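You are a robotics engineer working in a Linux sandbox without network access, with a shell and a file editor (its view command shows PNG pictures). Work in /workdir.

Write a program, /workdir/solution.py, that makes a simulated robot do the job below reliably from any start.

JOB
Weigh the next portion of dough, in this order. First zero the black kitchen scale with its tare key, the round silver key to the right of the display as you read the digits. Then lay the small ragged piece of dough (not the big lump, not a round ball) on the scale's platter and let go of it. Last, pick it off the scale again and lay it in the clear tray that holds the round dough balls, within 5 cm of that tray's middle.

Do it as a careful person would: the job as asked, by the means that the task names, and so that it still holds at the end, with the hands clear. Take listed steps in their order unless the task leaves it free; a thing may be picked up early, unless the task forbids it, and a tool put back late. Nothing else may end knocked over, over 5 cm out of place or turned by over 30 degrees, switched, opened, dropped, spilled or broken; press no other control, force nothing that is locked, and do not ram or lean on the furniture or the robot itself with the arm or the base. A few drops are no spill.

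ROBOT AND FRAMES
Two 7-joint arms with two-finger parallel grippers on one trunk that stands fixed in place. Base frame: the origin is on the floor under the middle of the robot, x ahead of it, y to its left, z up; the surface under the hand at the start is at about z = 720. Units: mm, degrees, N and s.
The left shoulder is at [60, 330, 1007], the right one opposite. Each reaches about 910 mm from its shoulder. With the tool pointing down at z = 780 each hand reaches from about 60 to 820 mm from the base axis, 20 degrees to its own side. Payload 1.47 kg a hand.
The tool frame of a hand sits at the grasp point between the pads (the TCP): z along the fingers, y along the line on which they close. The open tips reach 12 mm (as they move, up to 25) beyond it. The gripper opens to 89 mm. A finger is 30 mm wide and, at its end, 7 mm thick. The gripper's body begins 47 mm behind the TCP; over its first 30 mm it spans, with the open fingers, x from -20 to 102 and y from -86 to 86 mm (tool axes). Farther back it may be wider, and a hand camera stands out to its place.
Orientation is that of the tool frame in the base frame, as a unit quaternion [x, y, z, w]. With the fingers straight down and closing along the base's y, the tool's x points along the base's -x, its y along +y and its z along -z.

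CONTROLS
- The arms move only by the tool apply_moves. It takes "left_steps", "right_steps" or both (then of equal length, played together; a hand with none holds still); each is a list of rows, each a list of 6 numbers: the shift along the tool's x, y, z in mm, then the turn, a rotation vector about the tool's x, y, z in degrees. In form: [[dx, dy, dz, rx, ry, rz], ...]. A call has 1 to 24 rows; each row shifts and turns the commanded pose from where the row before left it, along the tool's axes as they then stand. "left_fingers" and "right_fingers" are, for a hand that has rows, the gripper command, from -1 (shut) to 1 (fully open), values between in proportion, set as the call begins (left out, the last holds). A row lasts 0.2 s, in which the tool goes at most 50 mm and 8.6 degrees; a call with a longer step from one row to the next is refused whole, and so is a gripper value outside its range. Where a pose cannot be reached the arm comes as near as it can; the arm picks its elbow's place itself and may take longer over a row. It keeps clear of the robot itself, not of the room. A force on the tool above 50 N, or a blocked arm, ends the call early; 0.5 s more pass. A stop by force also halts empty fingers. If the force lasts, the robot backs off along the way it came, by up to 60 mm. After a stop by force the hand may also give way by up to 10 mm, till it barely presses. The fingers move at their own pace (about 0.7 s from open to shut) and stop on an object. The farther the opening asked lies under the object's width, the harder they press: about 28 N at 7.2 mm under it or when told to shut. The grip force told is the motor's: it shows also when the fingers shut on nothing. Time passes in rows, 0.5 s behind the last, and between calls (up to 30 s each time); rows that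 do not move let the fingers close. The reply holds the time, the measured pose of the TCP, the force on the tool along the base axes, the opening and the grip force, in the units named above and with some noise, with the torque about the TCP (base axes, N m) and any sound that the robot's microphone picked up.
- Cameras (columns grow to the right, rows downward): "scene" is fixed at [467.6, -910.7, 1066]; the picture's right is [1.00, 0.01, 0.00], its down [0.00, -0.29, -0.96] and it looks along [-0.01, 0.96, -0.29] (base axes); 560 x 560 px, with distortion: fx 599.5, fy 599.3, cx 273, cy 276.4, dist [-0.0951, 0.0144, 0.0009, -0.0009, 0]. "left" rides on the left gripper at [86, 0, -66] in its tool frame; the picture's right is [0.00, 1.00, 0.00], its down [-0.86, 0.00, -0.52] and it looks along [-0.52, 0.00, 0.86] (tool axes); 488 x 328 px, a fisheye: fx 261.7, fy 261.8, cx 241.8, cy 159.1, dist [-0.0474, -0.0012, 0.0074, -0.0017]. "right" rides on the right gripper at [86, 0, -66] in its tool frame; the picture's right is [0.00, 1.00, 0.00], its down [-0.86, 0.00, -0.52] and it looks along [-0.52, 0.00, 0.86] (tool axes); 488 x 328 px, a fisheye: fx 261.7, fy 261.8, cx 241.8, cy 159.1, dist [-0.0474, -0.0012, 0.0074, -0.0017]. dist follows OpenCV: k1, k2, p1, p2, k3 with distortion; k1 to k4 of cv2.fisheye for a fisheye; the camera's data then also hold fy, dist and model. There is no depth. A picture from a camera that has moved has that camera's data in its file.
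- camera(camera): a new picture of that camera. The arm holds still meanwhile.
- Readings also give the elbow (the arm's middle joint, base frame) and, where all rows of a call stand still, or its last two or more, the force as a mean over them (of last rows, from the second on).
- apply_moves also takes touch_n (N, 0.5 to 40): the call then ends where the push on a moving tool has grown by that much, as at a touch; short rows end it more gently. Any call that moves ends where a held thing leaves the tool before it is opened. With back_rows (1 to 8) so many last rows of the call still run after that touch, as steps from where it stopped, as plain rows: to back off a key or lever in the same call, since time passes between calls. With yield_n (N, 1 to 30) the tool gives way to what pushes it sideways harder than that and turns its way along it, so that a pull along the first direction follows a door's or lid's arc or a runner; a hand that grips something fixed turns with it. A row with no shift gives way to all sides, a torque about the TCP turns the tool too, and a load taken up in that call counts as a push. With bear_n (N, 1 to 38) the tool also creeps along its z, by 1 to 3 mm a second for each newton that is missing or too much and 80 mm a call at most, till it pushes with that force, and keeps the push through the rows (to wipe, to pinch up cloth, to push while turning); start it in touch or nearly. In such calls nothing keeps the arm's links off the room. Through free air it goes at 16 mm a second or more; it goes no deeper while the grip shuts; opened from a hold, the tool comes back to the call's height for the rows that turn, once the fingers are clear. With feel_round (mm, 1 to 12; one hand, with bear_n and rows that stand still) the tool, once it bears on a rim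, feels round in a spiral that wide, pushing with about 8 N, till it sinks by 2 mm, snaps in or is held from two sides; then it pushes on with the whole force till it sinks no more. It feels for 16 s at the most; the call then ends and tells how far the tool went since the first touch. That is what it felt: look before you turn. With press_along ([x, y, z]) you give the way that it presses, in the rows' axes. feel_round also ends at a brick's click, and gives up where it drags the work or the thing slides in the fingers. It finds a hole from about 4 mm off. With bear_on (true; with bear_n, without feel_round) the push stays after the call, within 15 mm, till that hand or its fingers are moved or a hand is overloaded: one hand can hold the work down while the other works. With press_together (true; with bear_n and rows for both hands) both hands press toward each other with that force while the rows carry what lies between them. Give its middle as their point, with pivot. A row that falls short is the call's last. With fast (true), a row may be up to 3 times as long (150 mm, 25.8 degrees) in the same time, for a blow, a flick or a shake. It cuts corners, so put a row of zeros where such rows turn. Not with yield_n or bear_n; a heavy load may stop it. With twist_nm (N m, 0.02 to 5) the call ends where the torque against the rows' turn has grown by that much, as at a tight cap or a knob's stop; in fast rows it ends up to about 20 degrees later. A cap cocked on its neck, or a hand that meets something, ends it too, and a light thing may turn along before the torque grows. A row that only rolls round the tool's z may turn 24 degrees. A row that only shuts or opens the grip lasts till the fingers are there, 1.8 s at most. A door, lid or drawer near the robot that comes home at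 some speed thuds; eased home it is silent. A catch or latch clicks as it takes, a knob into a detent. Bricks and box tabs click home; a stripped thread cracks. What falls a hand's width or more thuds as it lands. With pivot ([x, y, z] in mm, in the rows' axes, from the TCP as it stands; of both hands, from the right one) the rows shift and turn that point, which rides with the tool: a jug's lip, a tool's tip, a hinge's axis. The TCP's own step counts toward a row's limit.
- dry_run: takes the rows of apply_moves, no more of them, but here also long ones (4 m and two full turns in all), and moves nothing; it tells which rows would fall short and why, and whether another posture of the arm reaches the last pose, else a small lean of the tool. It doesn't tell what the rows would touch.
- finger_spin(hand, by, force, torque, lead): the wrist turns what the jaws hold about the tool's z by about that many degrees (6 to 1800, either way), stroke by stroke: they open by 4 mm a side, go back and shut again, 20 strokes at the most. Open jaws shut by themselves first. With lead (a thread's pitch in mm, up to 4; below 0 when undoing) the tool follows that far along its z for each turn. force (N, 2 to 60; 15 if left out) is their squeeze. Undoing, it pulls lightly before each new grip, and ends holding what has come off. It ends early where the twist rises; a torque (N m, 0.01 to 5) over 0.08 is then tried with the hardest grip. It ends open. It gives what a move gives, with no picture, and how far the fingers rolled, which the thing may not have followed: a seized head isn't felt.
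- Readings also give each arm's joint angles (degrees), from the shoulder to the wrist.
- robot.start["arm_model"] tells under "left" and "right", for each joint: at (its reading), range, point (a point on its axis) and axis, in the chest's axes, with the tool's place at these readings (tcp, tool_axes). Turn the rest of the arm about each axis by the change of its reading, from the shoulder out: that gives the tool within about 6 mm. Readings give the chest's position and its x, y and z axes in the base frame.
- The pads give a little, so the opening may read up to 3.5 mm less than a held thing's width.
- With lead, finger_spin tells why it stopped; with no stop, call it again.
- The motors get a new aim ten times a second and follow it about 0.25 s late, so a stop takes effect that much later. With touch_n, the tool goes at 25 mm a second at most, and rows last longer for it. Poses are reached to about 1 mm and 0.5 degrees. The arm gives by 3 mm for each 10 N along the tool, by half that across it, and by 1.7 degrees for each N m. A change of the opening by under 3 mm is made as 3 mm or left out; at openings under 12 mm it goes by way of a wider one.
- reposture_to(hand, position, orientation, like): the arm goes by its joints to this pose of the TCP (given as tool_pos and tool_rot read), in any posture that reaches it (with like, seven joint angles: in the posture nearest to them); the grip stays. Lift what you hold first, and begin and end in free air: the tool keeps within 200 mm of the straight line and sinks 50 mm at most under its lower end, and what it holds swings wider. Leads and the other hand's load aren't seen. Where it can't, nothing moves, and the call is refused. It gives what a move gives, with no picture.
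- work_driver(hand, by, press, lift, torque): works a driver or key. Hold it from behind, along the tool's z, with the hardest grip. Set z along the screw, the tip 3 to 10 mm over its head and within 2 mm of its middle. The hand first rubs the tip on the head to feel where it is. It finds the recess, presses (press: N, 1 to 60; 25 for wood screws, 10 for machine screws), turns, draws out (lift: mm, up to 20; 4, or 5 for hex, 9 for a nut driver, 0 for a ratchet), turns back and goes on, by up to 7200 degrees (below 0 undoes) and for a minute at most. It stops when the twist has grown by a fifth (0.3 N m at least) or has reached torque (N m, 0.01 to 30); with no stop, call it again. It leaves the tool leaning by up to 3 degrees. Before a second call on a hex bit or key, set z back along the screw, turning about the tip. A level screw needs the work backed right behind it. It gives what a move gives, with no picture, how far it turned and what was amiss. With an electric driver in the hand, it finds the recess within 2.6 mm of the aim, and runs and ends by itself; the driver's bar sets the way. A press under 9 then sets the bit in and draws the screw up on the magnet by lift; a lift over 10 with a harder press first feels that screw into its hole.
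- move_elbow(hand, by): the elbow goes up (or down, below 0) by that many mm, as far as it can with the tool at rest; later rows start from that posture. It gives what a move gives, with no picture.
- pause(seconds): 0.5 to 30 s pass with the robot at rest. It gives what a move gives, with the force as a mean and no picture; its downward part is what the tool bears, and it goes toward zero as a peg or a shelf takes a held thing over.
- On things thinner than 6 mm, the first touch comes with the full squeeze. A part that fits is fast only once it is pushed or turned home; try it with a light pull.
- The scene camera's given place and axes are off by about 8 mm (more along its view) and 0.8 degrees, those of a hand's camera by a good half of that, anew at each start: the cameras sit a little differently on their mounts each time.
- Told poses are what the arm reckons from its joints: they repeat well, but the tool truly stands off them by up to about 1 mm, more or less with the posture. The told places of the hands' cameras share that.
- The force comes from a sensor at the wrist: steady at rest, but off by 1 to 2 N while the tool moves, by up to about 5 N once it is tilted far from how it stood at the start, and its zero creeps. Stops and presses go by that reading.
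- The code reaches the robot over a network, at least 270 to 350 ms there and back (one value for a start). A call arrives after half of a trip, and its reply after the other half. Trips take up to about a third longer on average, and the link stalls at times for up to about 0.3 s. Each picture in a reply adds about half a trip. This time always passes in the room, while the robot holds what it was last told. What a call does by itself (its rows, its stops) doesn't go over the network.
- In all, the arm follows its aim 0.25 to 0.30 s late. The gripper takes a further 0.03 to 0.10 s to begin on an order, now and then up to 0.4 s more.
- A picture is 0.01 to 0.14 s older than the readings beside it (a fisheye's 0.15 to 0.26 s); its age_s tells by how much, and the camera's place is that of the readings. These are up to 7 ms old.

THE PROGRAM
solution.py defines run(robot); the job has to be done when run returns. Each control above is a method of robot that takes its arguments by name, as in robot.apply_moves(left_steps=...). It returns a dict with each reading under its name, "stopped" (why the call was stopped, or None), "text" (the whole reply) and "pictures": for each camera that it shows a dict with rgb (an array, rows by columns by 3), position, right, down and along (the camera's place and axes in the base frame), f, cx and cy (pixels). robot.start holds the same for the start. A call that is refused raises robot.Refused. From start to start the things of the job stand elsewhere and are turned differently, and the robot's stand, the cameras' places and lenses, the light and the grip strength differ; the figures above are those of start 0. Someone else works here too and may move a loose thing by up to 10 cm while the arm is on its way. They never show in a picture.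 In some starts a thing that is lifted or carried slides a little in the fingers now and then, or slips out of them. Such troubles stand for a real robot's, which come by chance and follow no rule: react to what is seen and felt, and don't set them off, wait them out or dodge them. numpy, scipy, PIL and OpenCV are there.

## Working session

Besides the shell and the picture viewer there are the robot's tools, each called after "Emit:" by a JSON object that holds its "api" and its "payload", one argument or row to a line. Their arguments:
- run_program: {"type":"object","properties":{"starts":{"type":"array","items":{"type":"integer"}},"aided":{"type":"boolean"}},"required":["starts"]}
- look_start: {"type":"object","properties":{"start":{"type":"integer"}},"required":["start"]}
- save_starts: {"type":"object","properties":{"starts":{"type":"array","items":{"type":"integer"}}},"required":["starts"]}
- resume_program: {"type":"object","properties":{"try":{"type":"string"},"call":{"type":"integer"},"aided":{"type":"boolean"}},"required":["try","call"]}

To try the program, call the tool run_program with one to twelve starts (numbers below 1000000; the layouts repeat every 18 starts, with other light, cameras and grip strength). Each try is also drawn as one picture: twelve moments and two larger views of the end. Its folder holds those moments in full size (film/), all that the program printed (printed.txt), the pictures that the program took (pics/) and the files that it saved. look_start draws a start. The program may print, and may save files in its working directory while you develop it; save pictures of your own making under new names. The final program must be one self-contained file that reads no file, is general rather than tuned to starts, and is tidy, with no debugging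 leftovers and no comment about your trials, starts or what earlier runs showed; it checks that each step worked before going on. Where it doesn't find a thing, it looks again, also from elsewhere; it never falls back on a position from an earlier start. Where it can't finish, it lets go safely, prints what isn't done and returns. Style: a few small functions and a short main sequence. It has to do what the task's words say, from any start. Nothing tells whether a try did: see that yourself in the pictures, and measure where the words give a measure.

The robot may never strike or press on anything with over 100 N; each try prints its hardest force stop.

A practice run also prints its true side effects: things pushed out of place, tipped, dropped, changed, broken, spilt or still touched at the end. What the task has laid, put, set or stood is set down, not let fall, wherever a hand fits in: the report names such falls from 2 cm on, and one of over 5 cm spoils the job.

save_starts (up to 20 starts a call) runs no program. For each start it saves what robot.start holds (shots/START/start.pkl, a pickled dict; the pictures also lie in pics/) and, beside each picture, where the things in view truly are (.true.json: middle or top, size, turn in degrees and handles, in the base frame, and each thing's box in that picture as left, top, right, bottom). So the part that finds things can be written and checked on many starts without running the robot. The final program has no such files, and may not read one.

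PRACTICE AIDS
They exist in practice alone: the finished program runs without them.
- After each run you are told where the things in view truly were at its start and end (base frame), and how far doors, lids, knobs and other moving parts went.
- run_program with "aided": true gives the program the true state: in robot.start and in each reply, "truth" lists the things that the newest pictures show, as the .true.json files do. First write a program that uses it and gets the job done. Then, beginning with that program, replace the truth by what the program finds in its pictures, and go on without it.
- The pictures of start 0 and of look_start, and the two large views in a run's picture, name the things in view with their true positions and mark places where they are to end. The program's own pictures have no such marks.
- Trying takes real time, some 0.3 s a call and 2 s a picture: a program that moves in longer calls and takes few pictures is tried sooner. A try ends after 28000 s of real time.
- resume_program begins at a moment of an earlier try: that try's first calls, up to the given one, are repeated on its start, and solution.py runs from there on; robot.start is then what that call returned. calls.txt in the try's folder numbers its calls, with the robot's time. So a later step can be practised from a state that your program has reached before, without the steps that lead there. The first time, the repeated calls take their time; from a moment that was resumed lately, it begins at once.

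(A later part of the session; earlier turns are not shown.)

View /tmp/h0.png

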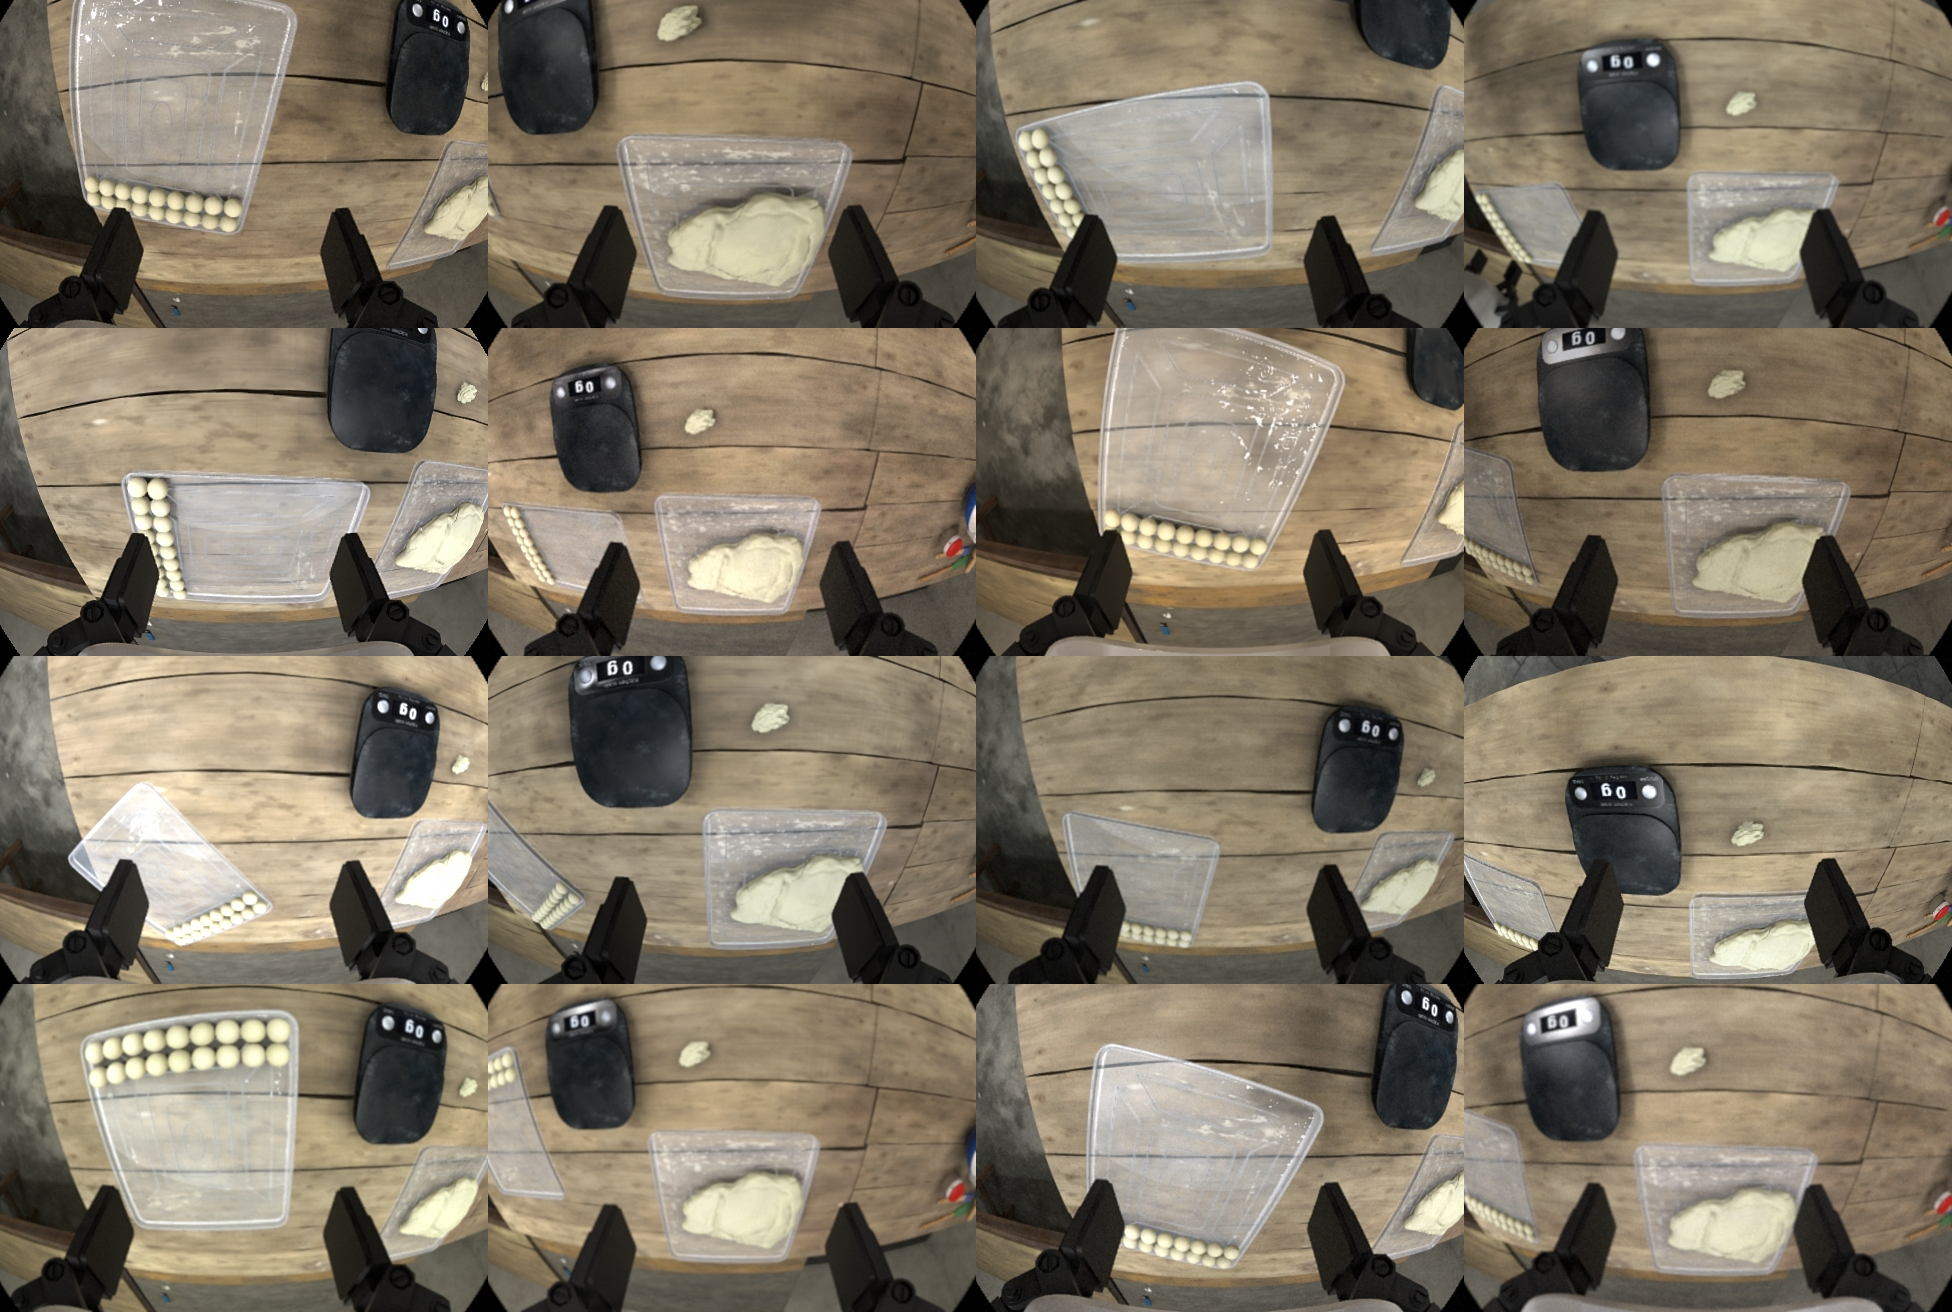

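```bash
cd /workdir; mkdir -p dev; cat > dev/base.py <<'E'
import numpy as np, pickle, cv2
from scipy.spatial.transform import Rotation as Rot

def down(yaw=0.0, tilt=0.0):
    return Rot.from_euler('z', yaw, degrees=True) * Rot.from_quat([0,1,0,0]) * Rot.from_euler('y', tilt, degrees=True)

class R:
    def __init__(s, robot):
        s.robot=robot; s.last=robot.start; s.truth={}; s.note(robot.start); s.log=[]
    def note(s,r):
        for t in r.get('truth',[]) if isinstance(r.get('truth',[]),list) else r['truth'].get('things',[]):
            s.truth[t['name']]=t
    def pose(s,h):
        return np.array(s.last[h+'_tool_pos']), Rot.from_quat(s.last[h+'_tool_rot'])
    def call(s,**k):
        r=s.robot.apply_moves(**k); s.last=r; s.note(r); return r
    def move(s,h,p,rot=None,step=40,grip=None,**k):
        p0,r0=s.pose(h); rot=r0 if rot is None else rot
        d=np.array(p,float)-p0; w=(r0.inv()*rot).as_rotvec()
        n=int(max(1,np.ceil(np.linalg.norm(d)/step),np.ceil(np.degrees(np.linalg.norm(w))/8)))
        rows=[list(map(float,np.r_[(r0*Rot.from_rotvec(w*i/n)).inv().apply(d/n),np.degrees(w/n)])) for i in range(n)]
        if grip is not None: k[h+'_fingers']=grip/89*2-1
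        for i in range(0,n,24):
            r=s.call(**{h+'_steps':rows[i:i+24]},**k)
            if r['stopped']: break
        return r
    def grip(s,h,w):
        return s.call(**{h+'_steps':[[0]*6],h+'_fingers':float(np.clip(w/89*2-1,-1,1))})
    def show(s,h,tag=''):
        r=s.last
        print(tag,'t',r['time_s'],'pos',r[h+'_tool_pos'],'F',r[h+'_contact_force'],'open',r[h+'_opening'],'gf',r[h+'_grasp_force'],'stop',r['stopped'],list(r.get('pictures',{})))
E
cat dev/base.py > solution.py; cat >> solution.py <<'E'

def run(robot):
    b=R(robot); h='left'
    print(type(robot.start['truth']), str(robot.start['truth'])[:300])
    tare=np.array(b.truth['tare key']['centre']); pc=np.array(b.truth['torn dough piece']['centre'])
    r=b.move(h,[330,330,780],down()); print(r['text']); print(r.keys())
    for w in (89,70,55,45,35,25,15,0):
        b.grip(h,w); b.move(h,[330,330,752],down()); b.show(h,'above')
        r=b.move(h,[330,330,725],step=2,touch_n=3); b.show(h,f'touch {w}')
        if w==89: print(r['text'])
        b.move(h,[330,330,760],down())
    b.move(h,[330,330,860],down())
    for z in (900,860,820,790):
        b.move(h,[tare[0],tare[1],z],down()); b.show(h,'look')
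    r=b.move(h,[tare[0],tare[1],755],step=2,touch_n=5); b.show(h,'press'); print(r['text']); print(b.truth['tare key'])
    b.move(h,[tare[0],tare[1],860],down()); print(b.last['text'])
    b.move(h,[pc[0],pc[1],860],down(-70),grip=55)
    b.move(h,[pc[0],pc[1],790],down(-70))
    b.move(h,[pc[0],pc[1],746],down(-70),step=5,touch_n=3); b.show(h,'at piece')
    for w in (42,38,35,32,29,26,23,20):
        r=b.grip(h,w); b.show(h,f'grip {w}')
        if r[h+'_grasp_force']>3: break
    print(r['text'])
    b.move(h,[pc[0],pc[1],790],step=10); b.show(h,'lift'); print(b.truth['torn dough piece'])
    pl=np.array(b.truth['scale platter']['top'])
    b.move(h,[pl[0],pl[1],790],step=30); b.show(h,'over')
    b.move(h,[pl[0],pl[1],768],step=2,touch_n=1.5); b.show(h,'down')
    b.grip(h,55); b.show(h,'rel')
    b.move(h,[pl[0],pl[1],860]); b.move(h,[pl[0]-60,pl[1],900],down(),grip=89)
    print(b.truth['torn dough piece'])
E
```

```text
(no output)
```

Emit:
{"api": "run_program", "payload": {
  "starts": [0],
  "aided": true
}}

```text
start 0: the program ran to its end; ended at 91 s after 57 calls; force stops 0; side effects: none; picture: runs/002_start0/film.png
truly, at the start (base frame, mm): tare key middle [377.0, 103.0, 741.0], slid to -0.0 (shut 0.0, open 2.0); torn dough piece middle [449.0, 322.0, 727.0]; scale platter top [481.0, 150.0, 748.0], turned -90.0 degrees; free part of the ball tray top [520.0, -226.0, 723.0], turned 79.0 degrees; ball tray middle [554.0, -233.0, 728.0], turned 79.0 degrees; dough lump middle [746.0, 405.0, 746.0]; power key middle [377.0, 197.0, 741.0], slid to -0.0 (shut 0.0, open 2.0); dough ball middle [689.0, -168.0, 735.0]; dough ball middle [693.0, -138.0, 735.0]; dough ball middle [685.0, -198.0, 735.0]; kitchen scale middle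 [451.0, 150.0, 734.0], turned -90.0 degrees; dough tray middle [753.0, 374.0, 728.0], turned 88.0 degrees; dough ball middle [680.0, -228.0, 735.0]; dough ball middle [675.0, -257.0, 735.0]; dough ball middle [722.0, -176.0, 735.0]; dough ball middle [728.0, -147.0, 735.0]
truly, at the end (base frame, mm): tare key middle [377.0, 103.0, 741.0], slid to -0.0 (shut 0.0, open 2.0); torn dough piece middle [480.0, 150.0, 756.0]; scale platter top [481.0, 150.0, 748.0], turned -90.0 degrees; free part of the ball tray top [520.0, -226.0, 723.0], turned 79.0 degrees; kitchen scale middle [451.0, 150.0, 734.0], turned -90.0 degrees; power key middle [377.0, 197.0, 741.0], slid to -0.0 (shut 0.0, open 2.0); ball tray middle [554.0, -233.0, 728.0], turned 79.0 degrees; dough ball middle [689.0, -168.0, 735.0]; dough ball middle [693.0, -138.0, 735.0]; dough ball middle [685.0, -198.0, 735.0]; dough ball middle [680.0, -228.0, 735.0]; dough ball middle [675.0, -257.0, 735.0]; dough ball middle [722.0, -176.0, 735.0]; dough ball middle [728.0, -147.0, 735.0]; dough ball middle [717.0, -206.0, 734.0]; dough ball middle [670.0, -286.0, 735.0]
truly, parts that move: tare key slides from 0 (shut) to 2 (open) mm: -0 at the start, -0 to 0.4 on the way, -0 at the end; power key slides from 0 (shut) to 2 (open) mm: -0 at the start, -0 to -0 on the way, -0 at the end
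67.7 pos [449.1, 322.3, 746.4] F [0.3, 0.0, 0.0] open 55.2 gf 0.1 stop None []
grip 42 t 69.0 pos [449.1, 322.3, 746.2] F [0.2, 0.0, 0.0] open 41.9 gf 0.0 stop None []
grip 38 t 70.3 pos [449.1, 322.3, 746.2] F [0.2, -0.1, 0.0] open 38.1 gf 0.1 stop None []
grip 35 t 71.8 pos [449.1, 322.3, 746.2] F [0.0, 0.0, 0.1] open 35.2 gf 0.0 stop None []
grip 32 t 73.5 pos [449.1, 322.3, 746.2] F [0.2, 0.1, 0.0] open 32.0 gf 0.1 stop None []
grip 29 t 74.5 pos [449.1, 322.3, 746.2] F [0.1, 0.0, 0.1] open 29.1 gf 0.0 stop None []
grip 26 t 75.8 pos [449.1, 322.3, 746.2] F [0.0, 0.1, 0.1] open 25.6 gf 0.3 stop None []
grip 23 t 77.1 pos [449.1, 322.3, 746.3] F [0.1, 0.0, 0.2] open 22.7 gf 0.8 stop None []
grip 20 t 78.4 pos [449.1, 322.3, 746.3] F [0.2, 0.0, 0.3] open 20.0 gf 0.6 stop None []
time_s: 78.4
left_tool_pos: [449.1, 322.3, 746.3]
left_tool_rot: [0.572, 0.82, -0.001, 0.001]
left_contact_force: [0.2, 0.0, 0.3]
left_mean force: [0.12, 0.0, 0.17]
left_torque: [0.0, 0.02, 0.0]
left_opening: 20.0
left_grasp_force: 0.6
left_joint angles: [-45.3, 53.9, 65.9, 118.9, 115.7, -54.8, -12.4]
left_elbow: [269.1, 473.9, 1161.9]
right_tool_pos: [507.8, -130.1, 967.3]
right_tool_rot: [0.0, 1.0, -0.001, -0.001]
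right_contact_force: [0.2, -0.3, 0.2]
right_mean force: [0.11, -0.42, 0.11]
right_torque: [0.05, 0.02, 0.0]
right_opening: 88.8
right_grasp_force: 0.0
right_joint angles: [7.1, 4.3, 17.4, 112.0, -1.4, 64.0, -154.9]
right_elbow: [129.1, -306.0, 1294.8]
left joints allow a turn about the tool's z of: [170.0, -240.0]
chest position: [0.1, -0.1, 1006.9]
chest axes: [[1.0, 0.0, 0.0], [0.0, 1.0, 0.0], [0.0, 0.0, 1.0]]
lift t 80.3 pos [449.7, 321.4, 789.8] F [0.0, 0.0, -0.1] open 20.0 gf 0.3 stop None []
{'name': 'torn dough piece', 'centre': [449.0, 321.0, 772.0], 'corners': [[434.0, 336.0, 772.0], [449.0, 301.0, 770.0], [463.0, 300.0, 771.0], [447.0, 344.0, 771.0]], 'top_z': 783.0}
over t 82.4 pos [480.7, 150.1, 789.2] F [0.0, -0.1, -0.7] open 19.5 gf 0.1 stop None []
down t 85.5 pos [480.3, 150.0, 773.0] F [-0.1, -0.2, 1.9] open 20.0 gf 0.5 stop stopped in row 11 (left hand): the force on the tool changed by as much as was asked; the commanded pose now lies on the row's line, as far along as the tool got []
rel t 87.0 pos [480.2, 150.1, 773.0] F [0.0, -0.1, 0.1] open 54.7 gf 0.1 stop None []
{'name': 'torn dough piece', 'centre': [480.0, 150.0, 756.0], 'corners': [[464.0, 165.0, 756.0], [479.0, 130.0, 754.0], [494.0, 129.0, 754.0], [477.0, 173.0, 755.0]], 'top_z': 767.0}
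```

```bash
cd /workdir; ls runs/002_start0 runs/002_start0/pics; head -90 runs/002_start0/printed.txt | grep -v '^right_\|^chest\|joint\|elbow' | cut -c1-330
```

```text
runs/002_start0:
calls.txt
film
film.png
pics
printed.txt
solution.py

runs/002_start0/pics:
000_left.json
000_left.png
000_right.json
000_right.png
000_scene.json
000_scene.png
<class 'list'> [{'name': 'tare key', 'centre': [377.0, 103.0, 741.0], 'handles': [[377.0, 103.0, 742.0]], 'moves': 'slides', 'axis': [0.0, 0.0, -1.0], 'now': -0.0, 'shut_open': [0.0, 2.0]}, {'name': 'torn dough piece', 'centre': [449.0, 322.0, 727.0], 'corners': [[432.0, 336.0, 728.0], [449.0, 304.0, 726.0], [463.
time_s: 2.3
left_tool_pos: [329.7, 330.2, 780.5]
left_tool_rot: [0.0, 1.0, 0.001, 0.001]
left_contact_force: [0.1, 0.2, 0.0]
left_torque: [-0.03, 0.01, 0.01]
left_opening: 88.8
left_grasp_force: 0.1
above t 4.5 pos [330.0, 329.2, 751.6] F [-0.2, 0.1, 0.3] open 88.8 gf 0.0 stop None []
touch 89 t 7.7 pos [329.8, 330.7, 732.7] F [-0.2, 0.1, 0.7] open 88.8 gf 0.1 stop stopped in row 12 (left hand): the force on the tool changed by as much as was asked; the commanded pose now lies on the row's line, as far along as the tool got []
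time_s: 7.7
left_tool_pos: [329.8, 330.7, 732.7]
left_tool_rot: [0.0, 1.0, 0.0, 0.001]
left_contact_force: [-0.2, 0.1, 0.7]
left_torque: [-0.04, -0.03, 0.0]
left_opening: 88.8
left_grasp_force: 0.1
stopped in row 12 (left hand): the force on the tool changed by as much as was asked; the commanded pose now lies on the row's line, as far along as the tool got
above t 11.1 pos [330.3, 330.0, 752.2] F [0.2, -0.2, -0.2] open 70.1 gf 0.1 stop None []
touch 70 t 13.8 pos [330.4, 330.5, 739.1] F [0.0, 0.0, 0.8] open 70.1 gf 0.0 stop stopped in row 9 (left hand): the force on the tool changed by as much as was asked; the commanded pose now lies on the row's line, as far along as the tool got []
above t 17.3 pos [329.9, 330.4, 752.0] F [-0.1, 0.0, 0.0] open 54.7 gf 0.0 stop None []
touch 55 t 19.6 pos [329.8, 330.5, 742.3] F [-0.1, 0.1, 0.9] open 54.7 gf 0.1 stop stopped in row 7 (left hand): the force on the tool changed by as much as was asked; the commanded pose now lies on the row's line, as far along as the tool got []
above t 23.1 pos [329.9, 329.3, 752.1] F [0.0, 0.1, 0.0] open 44.8 gf 0.1 stop None []
touch 45 t 25.2 pos [329.8, 329.8, 743.9] F [-0.3, 0.2, 1.3] open 44.8 gf 0.2 stop stopped in row 6 (left hand): the force on the tool changed by as much as was asked; the commanded pose now lies on the row's line, as far along as the tool got []
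above t 28.8 pos [330.1, 330.2, 751.8] F [-0.1, 0.2, 0.1] open 34.7 gf 0.0 stop None []
touch 35 t 30.8 pos [330.3, 330.7, 745.1] F [-0.2, 0.2, 0.5] open 34.7 gf 0.0 stop stopped in row 6 (left hand): the force on the tool changed by as much as was asked; the commanded pose now lies on the row's line, as far along as the tool got []
above t 34.3 pos [330.2, 330.5, 752.5] F [0.0, 0.0, -0.1] open 24.8 gf 0.1 stop None []
touch 25 t 36.3 pos [330.0, 330.5, 745.4] F [-0.2, 0.3, 0.8] open 24.8 gf 0.0 stop stopped in row 5 (left hand): the force on the tool changed by as much as was asked; the commanded pose now lies on the row's line, as far along as the tool got []
above t 39.8 pos [330.6, 329.5, 752.5] F [0.0, 0.0, 0.1] open 14.7 gf 0.1 stop None []
touch 15 t 41.7 pos [330.2, 329.9, 745.6] F [-0.5, 0.0, 0.7] open 14.7 gf 0.0 stop stopped in row 5 (left hand): the force on the tool changed by as much as was asked; the commanded pose now lies on the row's line, as far along as the tool got []
above t 45.1 pos [330.3, 330.3, 752.2] F [0.2, 0.2, 0.1] open 0.0 gf 23.3 stop None []
touch 0 t 47.3 pos [329.8, 330.3, 744.6] F [0.0, 0.3, 0.6] open 0.0 gf 22.9 stop stopped in row 6 (left hand): the force on the tool changed by as much as was asked; the commanded pose now lies on the row's line, as far along as the tool got []
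look t 52.0 pos [378.0, 103.1, 899.5] F [0.2, 0.0, -0.3] open 0.0 gf 22.9 stop None []
look t 53.1 pos [376.3, 103.9, 860.2] F [0.1, -0.4, 0.2] open 0.0 gf 22.6 stop None []
look t 54.4 pos [377.7, 102.7, 820.7] F [0.0, 0.0, 0.1] open 0.0 gf 22.6 stop None []
look t 55.6 pos [376.6, 103.0, 789.1] F [-0.1, 0.1, 0.1] open 0.0 gf 23.2 stop None []
press t 59.5 pos [377.4, 102.7, 766.5] F [-0.5, 0.6, 3.3] open 0.0 gf 21.5 stop stopped in row 15 (left hand): the force on the tool changed by as much as was asked; the commanded pose now lies on the row's line, as far along as the tool got []
time_s: 59.5
left_tool_pos: [377.4, 102.7, 766.5]
left_tool_rot: [-0.002, 1.0, -0.001, 0.0]
left_contact_force: [-0.5, 0.6, 3.3]
left_torque: [0.01, -0.03, 0.0]
left_opening: 0.0
left_grasp_force: 21.5
heard: click
stopped in row 15 (left hand): the force on the tool changed by as much as was asked; the commanded pose now lies on the row's line, as far along as the tool got
{'name': 'tare key', 'centre': [377.0, 103.0, 740.0], 'handles': [[377.0, 103.0, 742.0]], 'moves': 'slides', 'axis': [0.0, 0.0, -1.0], 'now': 0.4, 'shut_open': [0.0, 2.0]}
time_s: 61.0
left_tool_pos: [377.1, 103.3, 859.0]
left_tool_rot: [0.004, 1.0, -0.002, -0.002]
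```

View /workdir/runs/002_start0/film.png

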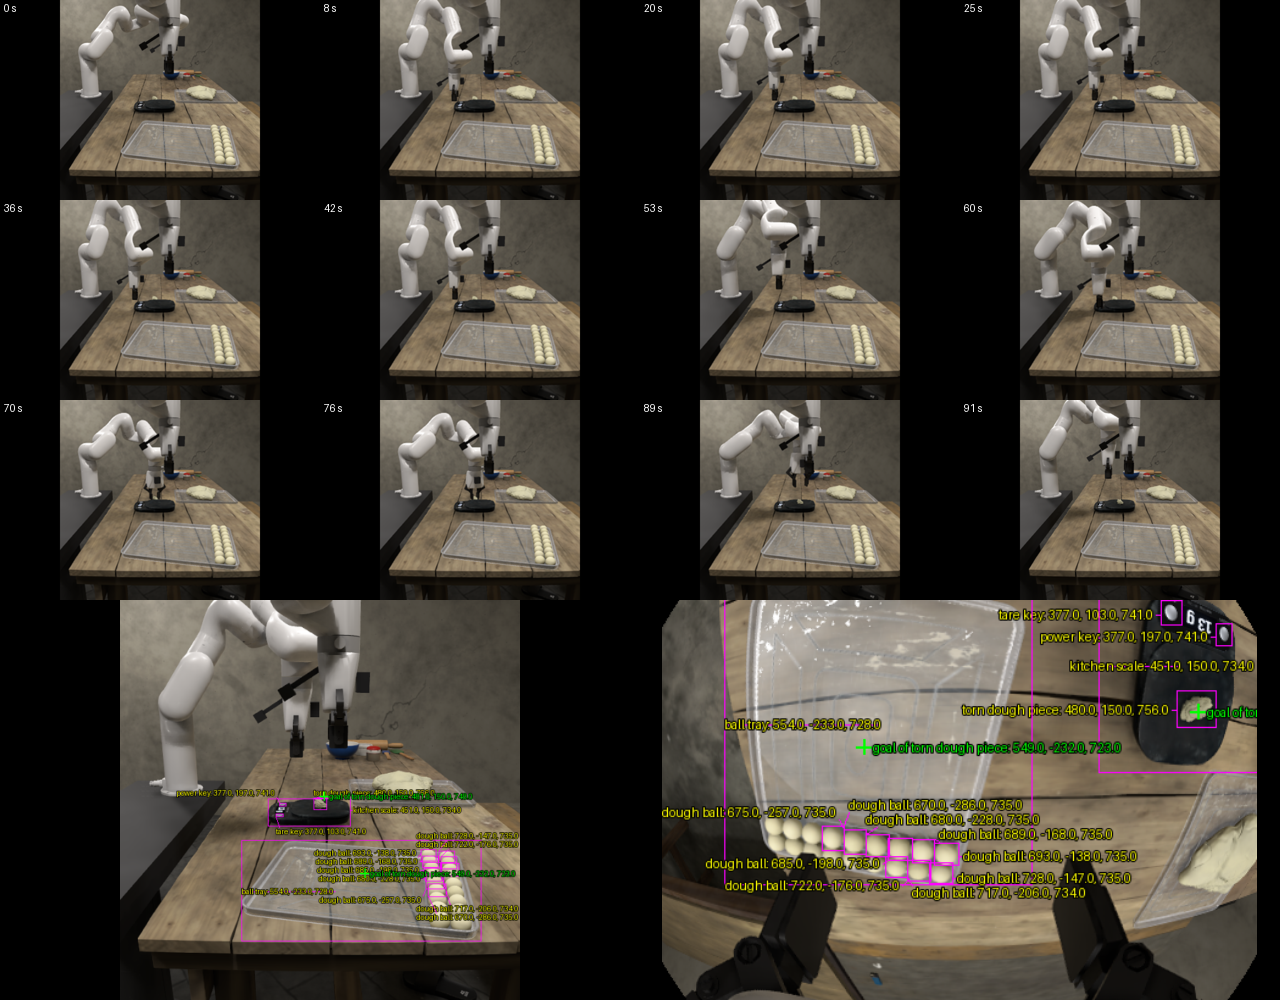

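```bash
cd /workdir; cat dev/base.py > solution.py; cat >> solution.py <<'E'

def run(robot):
    b=R(robot); h='left'
    tare=np.array(b.truth['tare key']['centre']); pc=np.array(b.truth['torn dough piece']['centre'])
    b.move(h,[tare[0]+50,tare[1]+47,900],down()); r=robot.camera(camera=h); print(r.keys()); print(r['text'][-300:])
    b.move(h,[tare[0]+30,tare[1]+47,830],down()); robot.camera(camera=h)
    b.move(h,[tare[0],tare[1],800],down(),grip=0); robot.camera(camera=h)
    b.move(h,[tare[0],tare[1],772],down())
    for i in range(16):
        r=b.call(left_steps=[[0,0,.6,0,0,0],[0]*6]); b.show(h,'press'); print('   ',b.truth['tare key']['now'],b.truth['tare key']['centre'],[l for l in r['text'].split('\n') if 'heard' in l], [k for k in r if 'hear' in k or 'sound' in k])
        if r[h+'_contact_force'][2]>12: break
    b.move(h,[tare[0],tare[1],830],down()); print([l for l in b.last['text'].split('\n') if 'heard' in l]);robot.camera(camera=h)
    b.move(h,[pc[0],pc[1],830],down(-70),grip=55); robot.camera(camera=h)
    b.move(h,[pc[0],pc[1],790],down(-70)); robot.camera(camera=h)
    b.move(h,[pc[0],pc[1],747],down(-70),step=5,touch_n=3); b.show(h,'at piece'); robot.camera(camera=h)
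    for w in (32,28,24,21,18,15,12,9,6):
        r=b.grip(h,w); b.show(h,f'grip {w}'); b.last=robot.pause(seconds=1); b.show(h,'   after'); print('    ',b.truth['torn dough piece']['corners'],b.truth['torn dough piece']['top_z'])
        if r[h+'_grasp_force']>6: break
    robot.camera(camera=h)
    b.move(h,[pc[0],pc[1],790],step=10); b.show(h,'lift'); print(b.truth['torn dough piece']); robot.camera(camera=h)
    pl=np.array(b.truth['scale platter']['top'])
    b.move(h,[pl[0],pl[1],790],step=30); b.show(h,'over'); robot.camera(camera=h)
    b.move(h,[pl[0],pl[1],768],step=2,touch_n=1.); b.show(h,'down')
    b.grip(h,55); b.show(h,'rel')
    b.move(h,[pl[0],pl[1],830]); robot.camera(camera=h); b.move(h,[pl[0]-60,pl[1],860],down(),grip=89); robot.camera(camera=h)
    print(b.truth['torn dough piece'])
E
```

```text
(no output)
```

Emit:
{"api": "run_program", "payload": {
  "starts": [7],
  "aided": true
}}

```text
start 7: the program ran to its end; ended at 80 s after 60 calls; force stops 0; side effects: none; picture: runs/003_start7/film.png
truly, at the start (base frame, mm): tare key middle [377.0, 53.0, 741.0], slid to -0.0 (shut 0.0, open 2.0); torn dough piece middle [449.0, 272.0, 727.0]; scale platter top [480.0, 100.0, 748.0], turned -90.0 degrees; free part of the ball tray top [638.0, -216.0, 723.0], turned 73.0 degrees; ball tray middle [671.0, -227.0, 728.0], turned 73.0 degrees; power key middle [377.0, 147.0, 741.0], slid to -0.0 (shut 0.0, open 2.0); kitchen scale middle [450.0, 100.0, 734.0], turned -90.0 degrees; dough ball middle [789.0, -262.0, 735.0]; dough ball middle [797.0, -234.0, 735.0]; dough ball middle [781.0, -291.0, 735.0]; dough ball middle [805.0, -204.0, 735.0]; dough ball middle [773.0, -319.0, 735.0]; dough ball middle [812.0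, -175.0, 735.0]; dough ball middle [764.0, -348.0, 735.0]; dough ball middle [819.0, -146.0, 735.0]; dough lump middle [746.0, 355.0, 746.0]
truly, at the end (base frame, mm): tare key middle [377.0, 53.0, 741.0], slid to -0.0 (shut 0.0, open 2.0); torn dough piece middle [449.0, 272.0, 727.0]; scale platter top [480.0, 100.0, 748.0], turned -90.0 degrees; free part of the ball tray top [638.0, -216.0, 723.0], turned 73.0 degrees; kitchen scale middle [450.0, 100.0, 734.0], turned -90.0 degrees; power key middle [377.0, 147.0, 741.0], slid to -0.0 (shut 0.0, open 2.0); ball tray middle [671.0, -227.0, 728.0], turned 73.0 degrees; dough ball middle [789.0, -262.0, 735.0]; dough ball middle [797.0, -234.0, 735.0]; dough ball middle [781.0, -291.0, 735.0]; dough ball middle [805.0, -204.0, 735.0]; dough ball middle [773.0, -319.0, 735.0]; dough ball middle [812.0, -175.0, 735.0]; dough ball middle [764.0, -348.0, 735.0]; dough ball middle [819.0, -146.0, 735.0]; dough ball middle [755.0, -377.0, 735.0]
truly, parts that move: tare key slides from 0 (shut) to 2 (open) mm: -0 at the start, -0 to 1.5 on the way, -0 at the end; power key slides from 0 (shut) to 2 (open) mm: -0 at the start, -0 to -0 on the way, -0 at the end
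open 21.2 gf 0.1 stop None []
   after t 50.0 pos [441.1, 248.7, 824.8] F [0.4, 0.1, -0.1] open 21.2 gf 0.1 stop None []
     [[432.0, 287.0, 728.0], [449.0, 254.0, 726.0], [463.0, 252.0, 726.0], [446.0, 294.0, 726.0]] 738.0
grip 18 t 51.6 pos [441.1, 248.7, 824.8] F [0.4, 0.0, 0.0] open 18.0 gf 0.0 stop None []
   after t 53.5 pos [441.1, 248.7, 824.8] F [0.3, 0.1, 0.1] open 18.0 gf 0.1 stop None []
     [[432.0, 287.0, 728.0], [449.0, 254.0, 726.0], [463.0, 252.0, 726.0], [446.0, 294.0, 726.0]] 738.0
grip 15 t 55.1 pos [441.1, 248.7, 824.8] F [0.6, 0.1, 0.0] open 15.2 gf 0.1 stop None []
   after t 56.9 pos [441.1, 248.7, 824.8] F [0.5, 0.1, 0.0] open 15.2 gf 0.1 stop None []
     [[432.0, 287.0, 728.0], [449.0, 254.0, 726.0], [463.0, 252.0, 726.0], [446.0, 294.0, 726.0]] 738.0
grip 12 t 58.5 pos [441.1, 248.7, 824.8] F [0.2, -0.1, 0.0] open 12.0 gf 0.1 stop None []
   after t 60.4 pos [441.1, 248.7, 824.8] F [0.5, 0.0, 0.1] open 12.0 gf 0.1 stop None []
     [[432.0, 287.0, 728.0], [449.0, 254.0, 726.0], [463.0, 252.0, 726.0], [446.0, 294.0, 726.0]] 738.0
grip 9 t 61.4 pos [441.1, 248.7, 824.8] F [0.2, 0.2, 0.2] open 8.0 gf 0.0 stop None []
   after t 63.3 pos [441.1, 248.7, 824.8] F [0.5, 0.1, -0.2] open 8.0 gf 0.1 stop None []
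     [[432.0, 287.0, 728.0], [449.0, 254.0, 726.0], [463.0, 252.0, 726.0], [446.0, 294.0, 726.0]] 738.0
grip 6 t 64.9 pos [441.1, 248.7, 824.8] F [0.5, 0.1, -0.2] open 5.5 gf 0.2 stop None []
   after t 66.8 pos [441.1, 248.7, 824.8] F [0.6, 0.1, -0.4] open 5.5 gf 0.1 stop None []
     [[432.0, 287.0, 728.0], [449.0, 254.0, 726.0], [463.0, 252.0, 726.0], [446.0, 294.0, 726.0]] 738.0
lift t 68.3 pos [441.0, 251.0, 822.9] F [0.5, -0.3, 0.4] open 5.5 gf 0.0 stop None []
{'name': 'torn dough piece', 'centre': [449.0, 272.0, 727.0], 'corners': [[432.0, 287.0, 728.0], [449.0, 254.0, 726.0], [463.0, 252.0, 726.0], [446.0, 294.0, 726.0]], 'top_z': 738.0}
over t 71.0 pos [480.9, 99.2, 789.1] F [0.7, 0.1, -0.2] open 5.5 gf 0.1 stop None []
down t 73.2 pos [480.6, 99.6, 785.9] F [-0.1, 0.4, 0.4] open 5.5 gf 0.0 stop stopped in row 4 (left hand): the force on the tool changed by as much as was asked; the commanded pose now lies on the row's line, as far along as the tool got []
rel t 74.7 pos [480.6, 99.6, 785.9] F [0.0, 0.2, 0.3] open 54.8 gf 0.0 stop None []
{'name': 'torn dough piece', 'centre': [449.0, 272.0, 727.0], 'corners': [[432.0, 287.0, 728.0], [449.0, 254.0, 726.0], [463.0, 252.0, 726.0], [446.0, 294.0, 726.0]], 'top_z': 738.0}
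```

```bash
cd /workdir; head -52 runs/003_start7/printed.txt | cut -c1-400; cat runs/003_start7/calls.txt | sed -n 18,36p | cut -c1-260; ls runs/003_start7/pics
```

```text
dict_keys(['stopped', 'text', 'taken', 'truth', 'pictures'])
taken
press t 9.0 pos [377.0, 54.1, 771.7] F [-0.1, 0.3, 0.2] open 0.0 gf 22.6 stop None []
    -0.0 [377.0, 53.0, 741.0] [] []
press t 10.3 pos [377.1, 53.2, 771.7] F [0.1, 0.0, 0.0] open 0.0 gf 23.2 stop None []
    -0.0 [377.0, 53.0, 741.0] [] []
press t 11.6 pos [377.2, 53.3, 770.5] F [0.0, 0.1, 0.2] open 0.0 gf 22.8 stop None []
    -0.0 [377.0, 53.0, 741.0] [] []
press t 12.9 pos [377.2, 53.2, 769.7] F [0.3, 0.6, 0.1] open 0.0 gf 23.2 stop None []
    -0.0 [377.0, 53.0, 741.0] [] []
press t 14.2 pos [377.2, 53.2, 769.7] F [0.2, 0.2, 0.1] open 0.0 gf 22.3 stop None []
    -0.0 [377.0, 53.0, 741.0] [] []
press t 15.5 pos [377.2, 53.4, 768.7] F [0.4, 0.1, 0.5] open 0.0 gf 23.0 stop None []
    -0.0 [377.0, 53.0, 741.0] [] []
press t 16.8 pos [377.2, 53.4, 768.7] F [0.4, 0.2, 0.4] open 0.0 gf 23.0 stop None []
    -0.0 [377.0, 53.0, 741.0] [] []
press t 18.1 pos [377.2, 53.4, 767.4] F [0.3, 0.4, 0.4] open 0.0 gf 22.4 stop None []
    -0.0 [377.0, 53.0, 741.0] [] []
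press t 19.4 pos [377.3, 53.5, 766.6] F [0.1, -0.2, 0.2] open 0.0 gf 22.7 stop None []
    -0.0 [377.0, 53.0, 741.0] [] []
press t 20.7 pos [377.3, 53.4, 766.7] F [0.0, 0.2, 0.2] open 0.0 gf 23.0 stop None []
    -0.0 [377.0, 53.0, 741.0] [] []
press t 22.0 pos [377.3, 53.3, 766.4] F [-0.6, 0.2, 2.6] open 0.0 gf 21.9 stop None []
    0.0 [377.0, 53.0, 741.0] [] []
press t 23.2 pos [377.3, 53.3, 766.4] F [-0.2, -0.1, 2.7] open 0.0 gf 21.5 stop None []
    0.1 [377.0, 53.0, 741.0] [] []
press t 24.6 pos [376.9, 53.3, 765.4] F [-0.5, 0.3, 3.9] open 0.0 gf 22.0 stop None []
    1.0 [377.0, 53.0, 740.0] ['heard: click'] ['heard']
press t 25.8 pos [376.9, 53.3, 765.4] F [-0.7, 0.1, 4.0] open 0.0 gf 22.0 stop None []
    1.0 [377.0, 53.0, 740.0] [] []
press t 27.2 pos [376.9, 53.3, 764.9] F [-1.0, 0.5, 4.8] open 0.0 gf 22.0 stop None []
    1.5 [377.0, 53.0, 739.0] [] []
press t 28.5 pos [376.9, 53.3, 764.9] F [-1.8, 0.9, 6.4] open 0.0 gf 22.0 stop None []
    1.5 [377.0, 53.0, 739.0] [] []
[]
at piece t 36.6 pos [440.9, 248.7, 826.2] F [0.4, 0.0, -0.1] open 55.2 gf 0.0 stop None []
grip 32 t 38.4 pos [441.0, 248.7, 824.8] F [0.5, 0.1, 0.0] open 32.0 gf 0.0 stop None []
   after t 40.2 pos [441.1, 248.7, 824.8] F [0.2, 0.1, 0.1] open 32.0 gf 0.1 stop None []
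     [[432.0, 287.0, 728.0], [449.0, 254.0, 726.0], [463.0, 252.0, 726.0], [446.0, 294.0, 726.0]] 738.0
grip 28 t 41.6 pos [441.1, 248.7, 824.8] F [0.5, 0.2, -0.1] open 28.0 gf 0.0 stop None []
   after t 43.4 pos [441.1, 248.7, 824.8] F [0.3, 0.2, 0.0] open 28.0 gf 0.0 stop None []
     [[432.0, 287.0, 728.0], [449.0, 254.0, 726.0], [463.0, 252.0, 726.0], [446.0, 294.0, 726.0]] 738.0
grip 24 t 44.7 pos [441.1, 248.7, 824.8] F [0.3, -0.1, -0.3] open 24.0 gf 0.1 stop None []
   after t 46.5 pos [441.1, 248.7, 824.8] F [0.4, 0.1, -0.2] open 24.0 gf 0.1 stop None []
     [[432.0, 287.0, 728.0], [449.0, 254.0, 726.0], [463.0, 252.0, 726.0], [446.0, 294.0, 726.0]] 738.0
grip 21 t 48.1 pos [441.1, 248.7, 824.8] F [0.3, 0.1, -0.1] open 21.2 gf 0.1 stop None []
   after t 50.0 pos [441.1, 248.7, 824.8] F [0.4, 0.1, -0.1] open 21.2 gf 0.1 stop None []
     [[432.0, 287.0, 728.0], [449.0, 254.0, 726.0], [463.0, 252.0, 726.0], [446.0, 294.0, 726.0]] 738.0
grip 18 t 51.6 pos [441.1, 248.7, 824.8] F [0.4, 0.0, 0.0] open 18.0 gf 0.0 stop None []
   after t 53.5 pos [441.1, 248.7, 824.8] F [0.3, 0.1, 0.1] open 18.0 gf 0.1 stop None []
     [[432.0, 287.0, 728.0], [449.0, 254.0, 726.0], [463.0, 252.0, 726.0], [446.0, 294.0, 726.0]] 738.0
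grip 15 t 55.1 pos [441.1, 248.7, 824.8] F [0.6, 0.1, 0.0] open 15.2 gf 0.1 stop None []
18 22.0 s apply_moves
19 23.2 s apply_moves
20 24.6 s apply_moves
21 25.8 s apply_moves
22 27.2 s apply_moves
23 28.5 s apply_moves
24 29.8 s apply_moves
25 30.1 s camera
26 33.2 s apply_moves
27 33.5 s camera
28 34.8 s apply_moves
29 35.1 s camera
30 36.6 s apply_moves
31 37.0 s camera
32 38.4 s apply_moves
33 40.2 s pause
34 41.6 s apply_moves
35 43.4 s pause
36 44.7 s apply_moves
000_left.json
000_left.png
000_right.json
000_right.png
000_scene.json
000_scene.png
002_left.json
002_left.png
004_left.json
004_left.png
007_left.json
007_left.png
030_left.json
030_left.png
033_left.json
033_left.png
035_left.json
035_left.png
037_left.json
037_left.png
062_left.json
062_left.png
064_left.json
064_left.png
066_left.json
066_left.png
071_left.json
071_left.png
074_left.json
074_left.png
```

```bash
cd /workdir; cat dev/base.py > solution.py; cat >> solution.py <<'E'

def brief(r):
    print('\n'.join(l for l in r['text'].split('\n') if not l.startswith(('right_','chest','left_torque','left_contact','left_grasp','left_open'))))
def run(robot):
    b=R(robot); h='left'
    pc=np.array([449,272,727])
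    print(robot.start.keys())
    r=robot.pause(seconds=.5); b.last=r; brief(r)
    d=robot.dry_run(left_steps=[[-72,219,0,0,0,70]]); print(d)
    d=robot.dry_run(left_steps=[[-72,219,0,0,0,-110]]); print(d)
    d=robot.dry_run(left_steps=[[-72,219,0,0,0,0]]); print(d)
    r=b.move(h,[pc[0],pc[1],830],down(-70),grip=55); brief(r); print(r.keys())
    r=b.move(h,[pc[0],pc[1],790],down(-70)); brief(r)
E
```

```text
(no output)
```

Emit:
{"api": "resume_program", "payload": {
  "try": "runs/003_start7",
  "call": 24,
  "aided": true
}}

```text
start 7: the program ran to its end; ended at 36 s after 6 calls; force stops 0; side effects: none; picture: runs/004_start7/film.png
truly, at the start (base frame, mm): tare key middle [377.0, 53.0, 741.0], slid to -0.0 (shut 0.0, open 2.0); torn dough piece middle [449.0, 272.0, 727.0]; scale platter top [480.0, 100.0, 748.0], turned -90.0 degrees; free part of the ball tray top [638.0, -216.0, 723.0], turned 73.0 degrees; ball tray middle [671.0, -227.0, 728.0], turned 73.0 degrees; power key middle [377.0, 147.0, 741.0], slid to -0.0 (shut 0.0, open 2.0); kitchen scale middle [450.0, 100.0, 734.0], turned -90.0 degrees; dough ball middle [789.0, -262.0, 735.0]; dough ball middle [797.0, -234.0, 735.0]; dough ball middle [781.0, -291.0, 735.0]; dough ball middle [805.0, -204.0, 735.0]; dough ball middle [773.0, -319.0, 735.0]; dough ball middle [812.0, -175.0, 735.0]; dough ball middle [764.0, -348.0, 735.0]; dough ball middle [819.0, -146.0, 735.0]; dough lump middle [746.0, 355.0, 746.0]
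truly, at the end (base frame, mm): tare key middle [377.0, 53.0, 741.0], slid to -0.0 (shut 0.0, open 2.0); torn dough piece middle [449.0, 272.0, 727.0]; scale platter top [480.0, 100.0, 748.0], turned -90.0 degrees; free part of the ball tray top [638.0, -216.0, 723.0], turned 73.0 degrees; power key middle [377.0, 147.0, 741.0], slid to -0.0 (shut 0.0, open 2.0); kitchen scale middle [450.0, 100.0, 734.0], turned -90.0 degrees; ball tray middle [671.0, -227.0, 728.0], turned 73.0 degrees; dough lump middle [746.0, 355.0, 746.0]; dough tray middle [753.0, 324.0, 728.0], turned 88.0 degrees; dough ball middle [789.0, -262.0, 735.0]; dough ball middle [797.0, -234.0, 735.0]; dough ball middle [781.0, -291.0, 735.0]; dough ball middle [805.0, -204.0, 735.0]; dough ball middle [773.0, -319.0, 735.0]; dough ball middle [812.0, -175.0, 735.0]; dough ball middle [764.0, -348.0, 735.0]
truly, parts that move: tare key slides from 0 (shut) to 2 (open) mm: -0 at the start, -0 to 1.5 on the way, -0 at the end; power key slides from 0 (shut) to 2 (open) mm: -0 at the start, -0 to -0 on the way, -0 at the end
796.0, -289.0, 732.0], [780.0, -277.0, 732.0]], 'top_z': 748.0}, {'name': 'dough ball', 'centre': [805.0, -204.0, 735.0], 'corners': [[794.0, -195.0, 732.0], [796.0, -215.0, 732.0], [816.0, -214.0, 731.0], [814.0, -193.0, 731.0]], 'top_z': 747.0}, {'name': 'dough ball', 'centre': [773.0, -319.0, 735.0], 'corners': [[760.0, -314.0, 732.0], [767.0, -332.0, 732.0], [786.0, -325.0, 732.0], [778.0, -306.0, 732.0]], 'top_z': 748.0}, {'name': 'dough ball', 'centre': [812.0, -175.0, 735.0], 'corners': [[797.0, -174.0, 732.0], [810.0, -189.0, 732.0], [826.0, -177.0, 732.0], [813.0, -161.0, 732.0]], 'top_z': 748.0}, {'name': 'dough ball', 'centre': [764.0, -348.0, 735.0], 'corners': [[750.0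, -351.0, 732.0], [766.0, -362.0, 732.0], [778.0, -346.0, 732.0], [762.0, -334.0, 732.0]], 'top_z': 748.0}, {'name': 'dough ball', 'centre': [819.0, -146.0, 735.0], 'corners': [[805.0, -145.0, 732.0], [818.0, -160.0, 732.0], [833.0, -147.0, 732.0], [820.0, -132.0, 732.0]], 'top_z': 748.0}, {'name': 'dough ball', 'centre': [755.0, -377.0, 735.0], 'corners': [[742.0, -371.0, 732.0], [749.0, -390.0, 732.0], [768.0, -383.0, 732.0], [761.0, -363.0, 731.0]], 'top_z': 747.0}], 'pictures': {}}
time_s: 35.1
left_tool_pos: [441.5, 247.4, 829.0]
left_tool_rot: [0.516, 0.857, -0.002, -0.001]
left_joint angles: [111.2, -102.0, -74.7, 136.3, -87.0, 109.2, -175.7]
left_elbow: [211.9, 581.8, 959.0]
left hand out of reach, approached as far as the arm can: row 9 (row 9: joint 7 at its end (1 is at the shoulder); short by 23.0 mm and 7.0 degrees)
left joints allow a turn about the tool's z of: [0.0, -350.0]
dict_keys(['stopped', 'text', 'time_s', 'left_tool_pos', 'left_tool_rot', 'left_contact_force', 'left_torque', 'left_opening', 'left_grasp_force', 'left_joint angles', 'left_elbow', 'left hand out of reach, approached as far as the arm can', 'right_tool_pos', 'right_tool_rot', 'right_contact_force', 'right_torque', 'right_opening', 'right_grasp_force', 'right_joint angles', 'right_elbow', "left joints allow a turn about the tool's z of", 'chest position', 'chest axes', 'truth', 'pictures'])
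time_s: 36.2
left_tool_pos: [441.6, 247.4, 829.7]
left_tool_rot: [0.516, 0.857, -0.001, -0.002]
left_joint angles: [111.3, -101.8, -74.6, 136.2, -86.9, 109.2, -175.6]
left_elbow: [212.1, 580.9, 961.1]
left hand out of reach, approached as far as the arm can: row 1 (row 1: joint 7 at its end (1 is at the shoulder); short by 23.0 mm and 4.0 degrees)
left joints allow a turn about the tool's z of: [0.0, -350.0]
```

```bash
cd /workdir; grep -n "^{" runs/004_start7/printed.txt | sed "s/'truth'.*//" | cut -c1-900; head -12 runs/004_start7/printed.txt | cut -c1-250 | grep -v "^{"
cat dev/base.py > solution.py; cat >> solution.py <<'E'

def run(robot):
    b=R(robot); h='left'
    pc=np.array([449,272,727])
    b.last=robot.pause(seconds=.5)
    b.move(h,[pc[0],pc[1],830],down(110),grip=55); robot.camera(camera=h)
    b.move(h,[pc[0],pc[1],790],down(110)); robot.camera(camera=h)
    b.move(h,[pc[0],pc[1],747],down(110),step=5,touch_n=3); b.show(h,'at piece'); robot.camera(camera=h)
    for w in (32,28,24,21,18,15,12,9,6):
        r=b.grip(h,w); b.show(h,f'grip {w}'); b.last=robot.pause(seconds=1); b.show(h,'   after'); print('    ',b.truth['torn dough piece']['corners'],b.truth['torn dough piece']['top_z'])
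        if r[h+'_grasp_force']>6: break
    robot.camera(camera=h)
    b.move(h,[pc[0],pc[1],790],step=10); b.show(h,'lift'); print(b.truth['torn dough piece']); robot.camera(camera=h)
    pl=np.array(b.truth['scale platter']['top'])
    b.move(h,[pl[0],pl[1],790],step=30); b.show(h,'over'); robot.camera(camera=h)
    b.move(h,[pl[0],pl[1],768],step=2,touch_n=1.5); b.show(h,'down')
    b.grip(h,55); b.show(h,'rel')
    b.move(h,[pl[0],pl[1],830]); robot.camera(camera=h); b.move(h,[pl[0]-60,pl[1],860],down(),grip=89); robot.camera(camera=h)
    print(b.truth['torn dough piece'])
E
```

```text
8:{'stopped': None, 'text': 'left hand would fall short: row 1 (row 1: joint 7 at its end (1 is at the shoulder); short by 25.0 mm and 8.0 degrees; another posture of the arm reaches the last pose)', 'left hand would fall short': 'row 1 (row 1: joint 7 at its end (1 is at the shoulder); short by 25.0 mm and 8.0 degrees; another posture of the arm reaches the last pose)', 
9:{'stopped': None, 'text': 'every row is in reach', 'every row is in reach': '', 
10:{'stopped': None, 'text': 'every row is in reach', 'every row is in reach': '', 
dict_keys(['stopped', 'text', 'time_s', 'left_tool_pos', 'left_tool_rot', 'left_contact_force', 'left_torque', 'left_opening', 'left_grasp_force', 'left_joint angles', 'left_elbow', 'right_tool_pos', 'right_tool_rot', 'right_contact_force', 'right_to
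time_s: 31.1
left_tool_pos: [376.4, 53.4, 827.6]
left_tool_rot: [-0.003, 1.0, -0.002, 0.004]
left_mean force: [0.23, -0.31, -0.04]
left_joint angles: [106.9, 8.7, -65.4, 138.2, 12.6, 38.4, -147.8]
left_elbow: [85.9, 253.1, 1292.9]
time_s: 35.1
left_tool_pos: [441.5, 247.4, 829.0]
```

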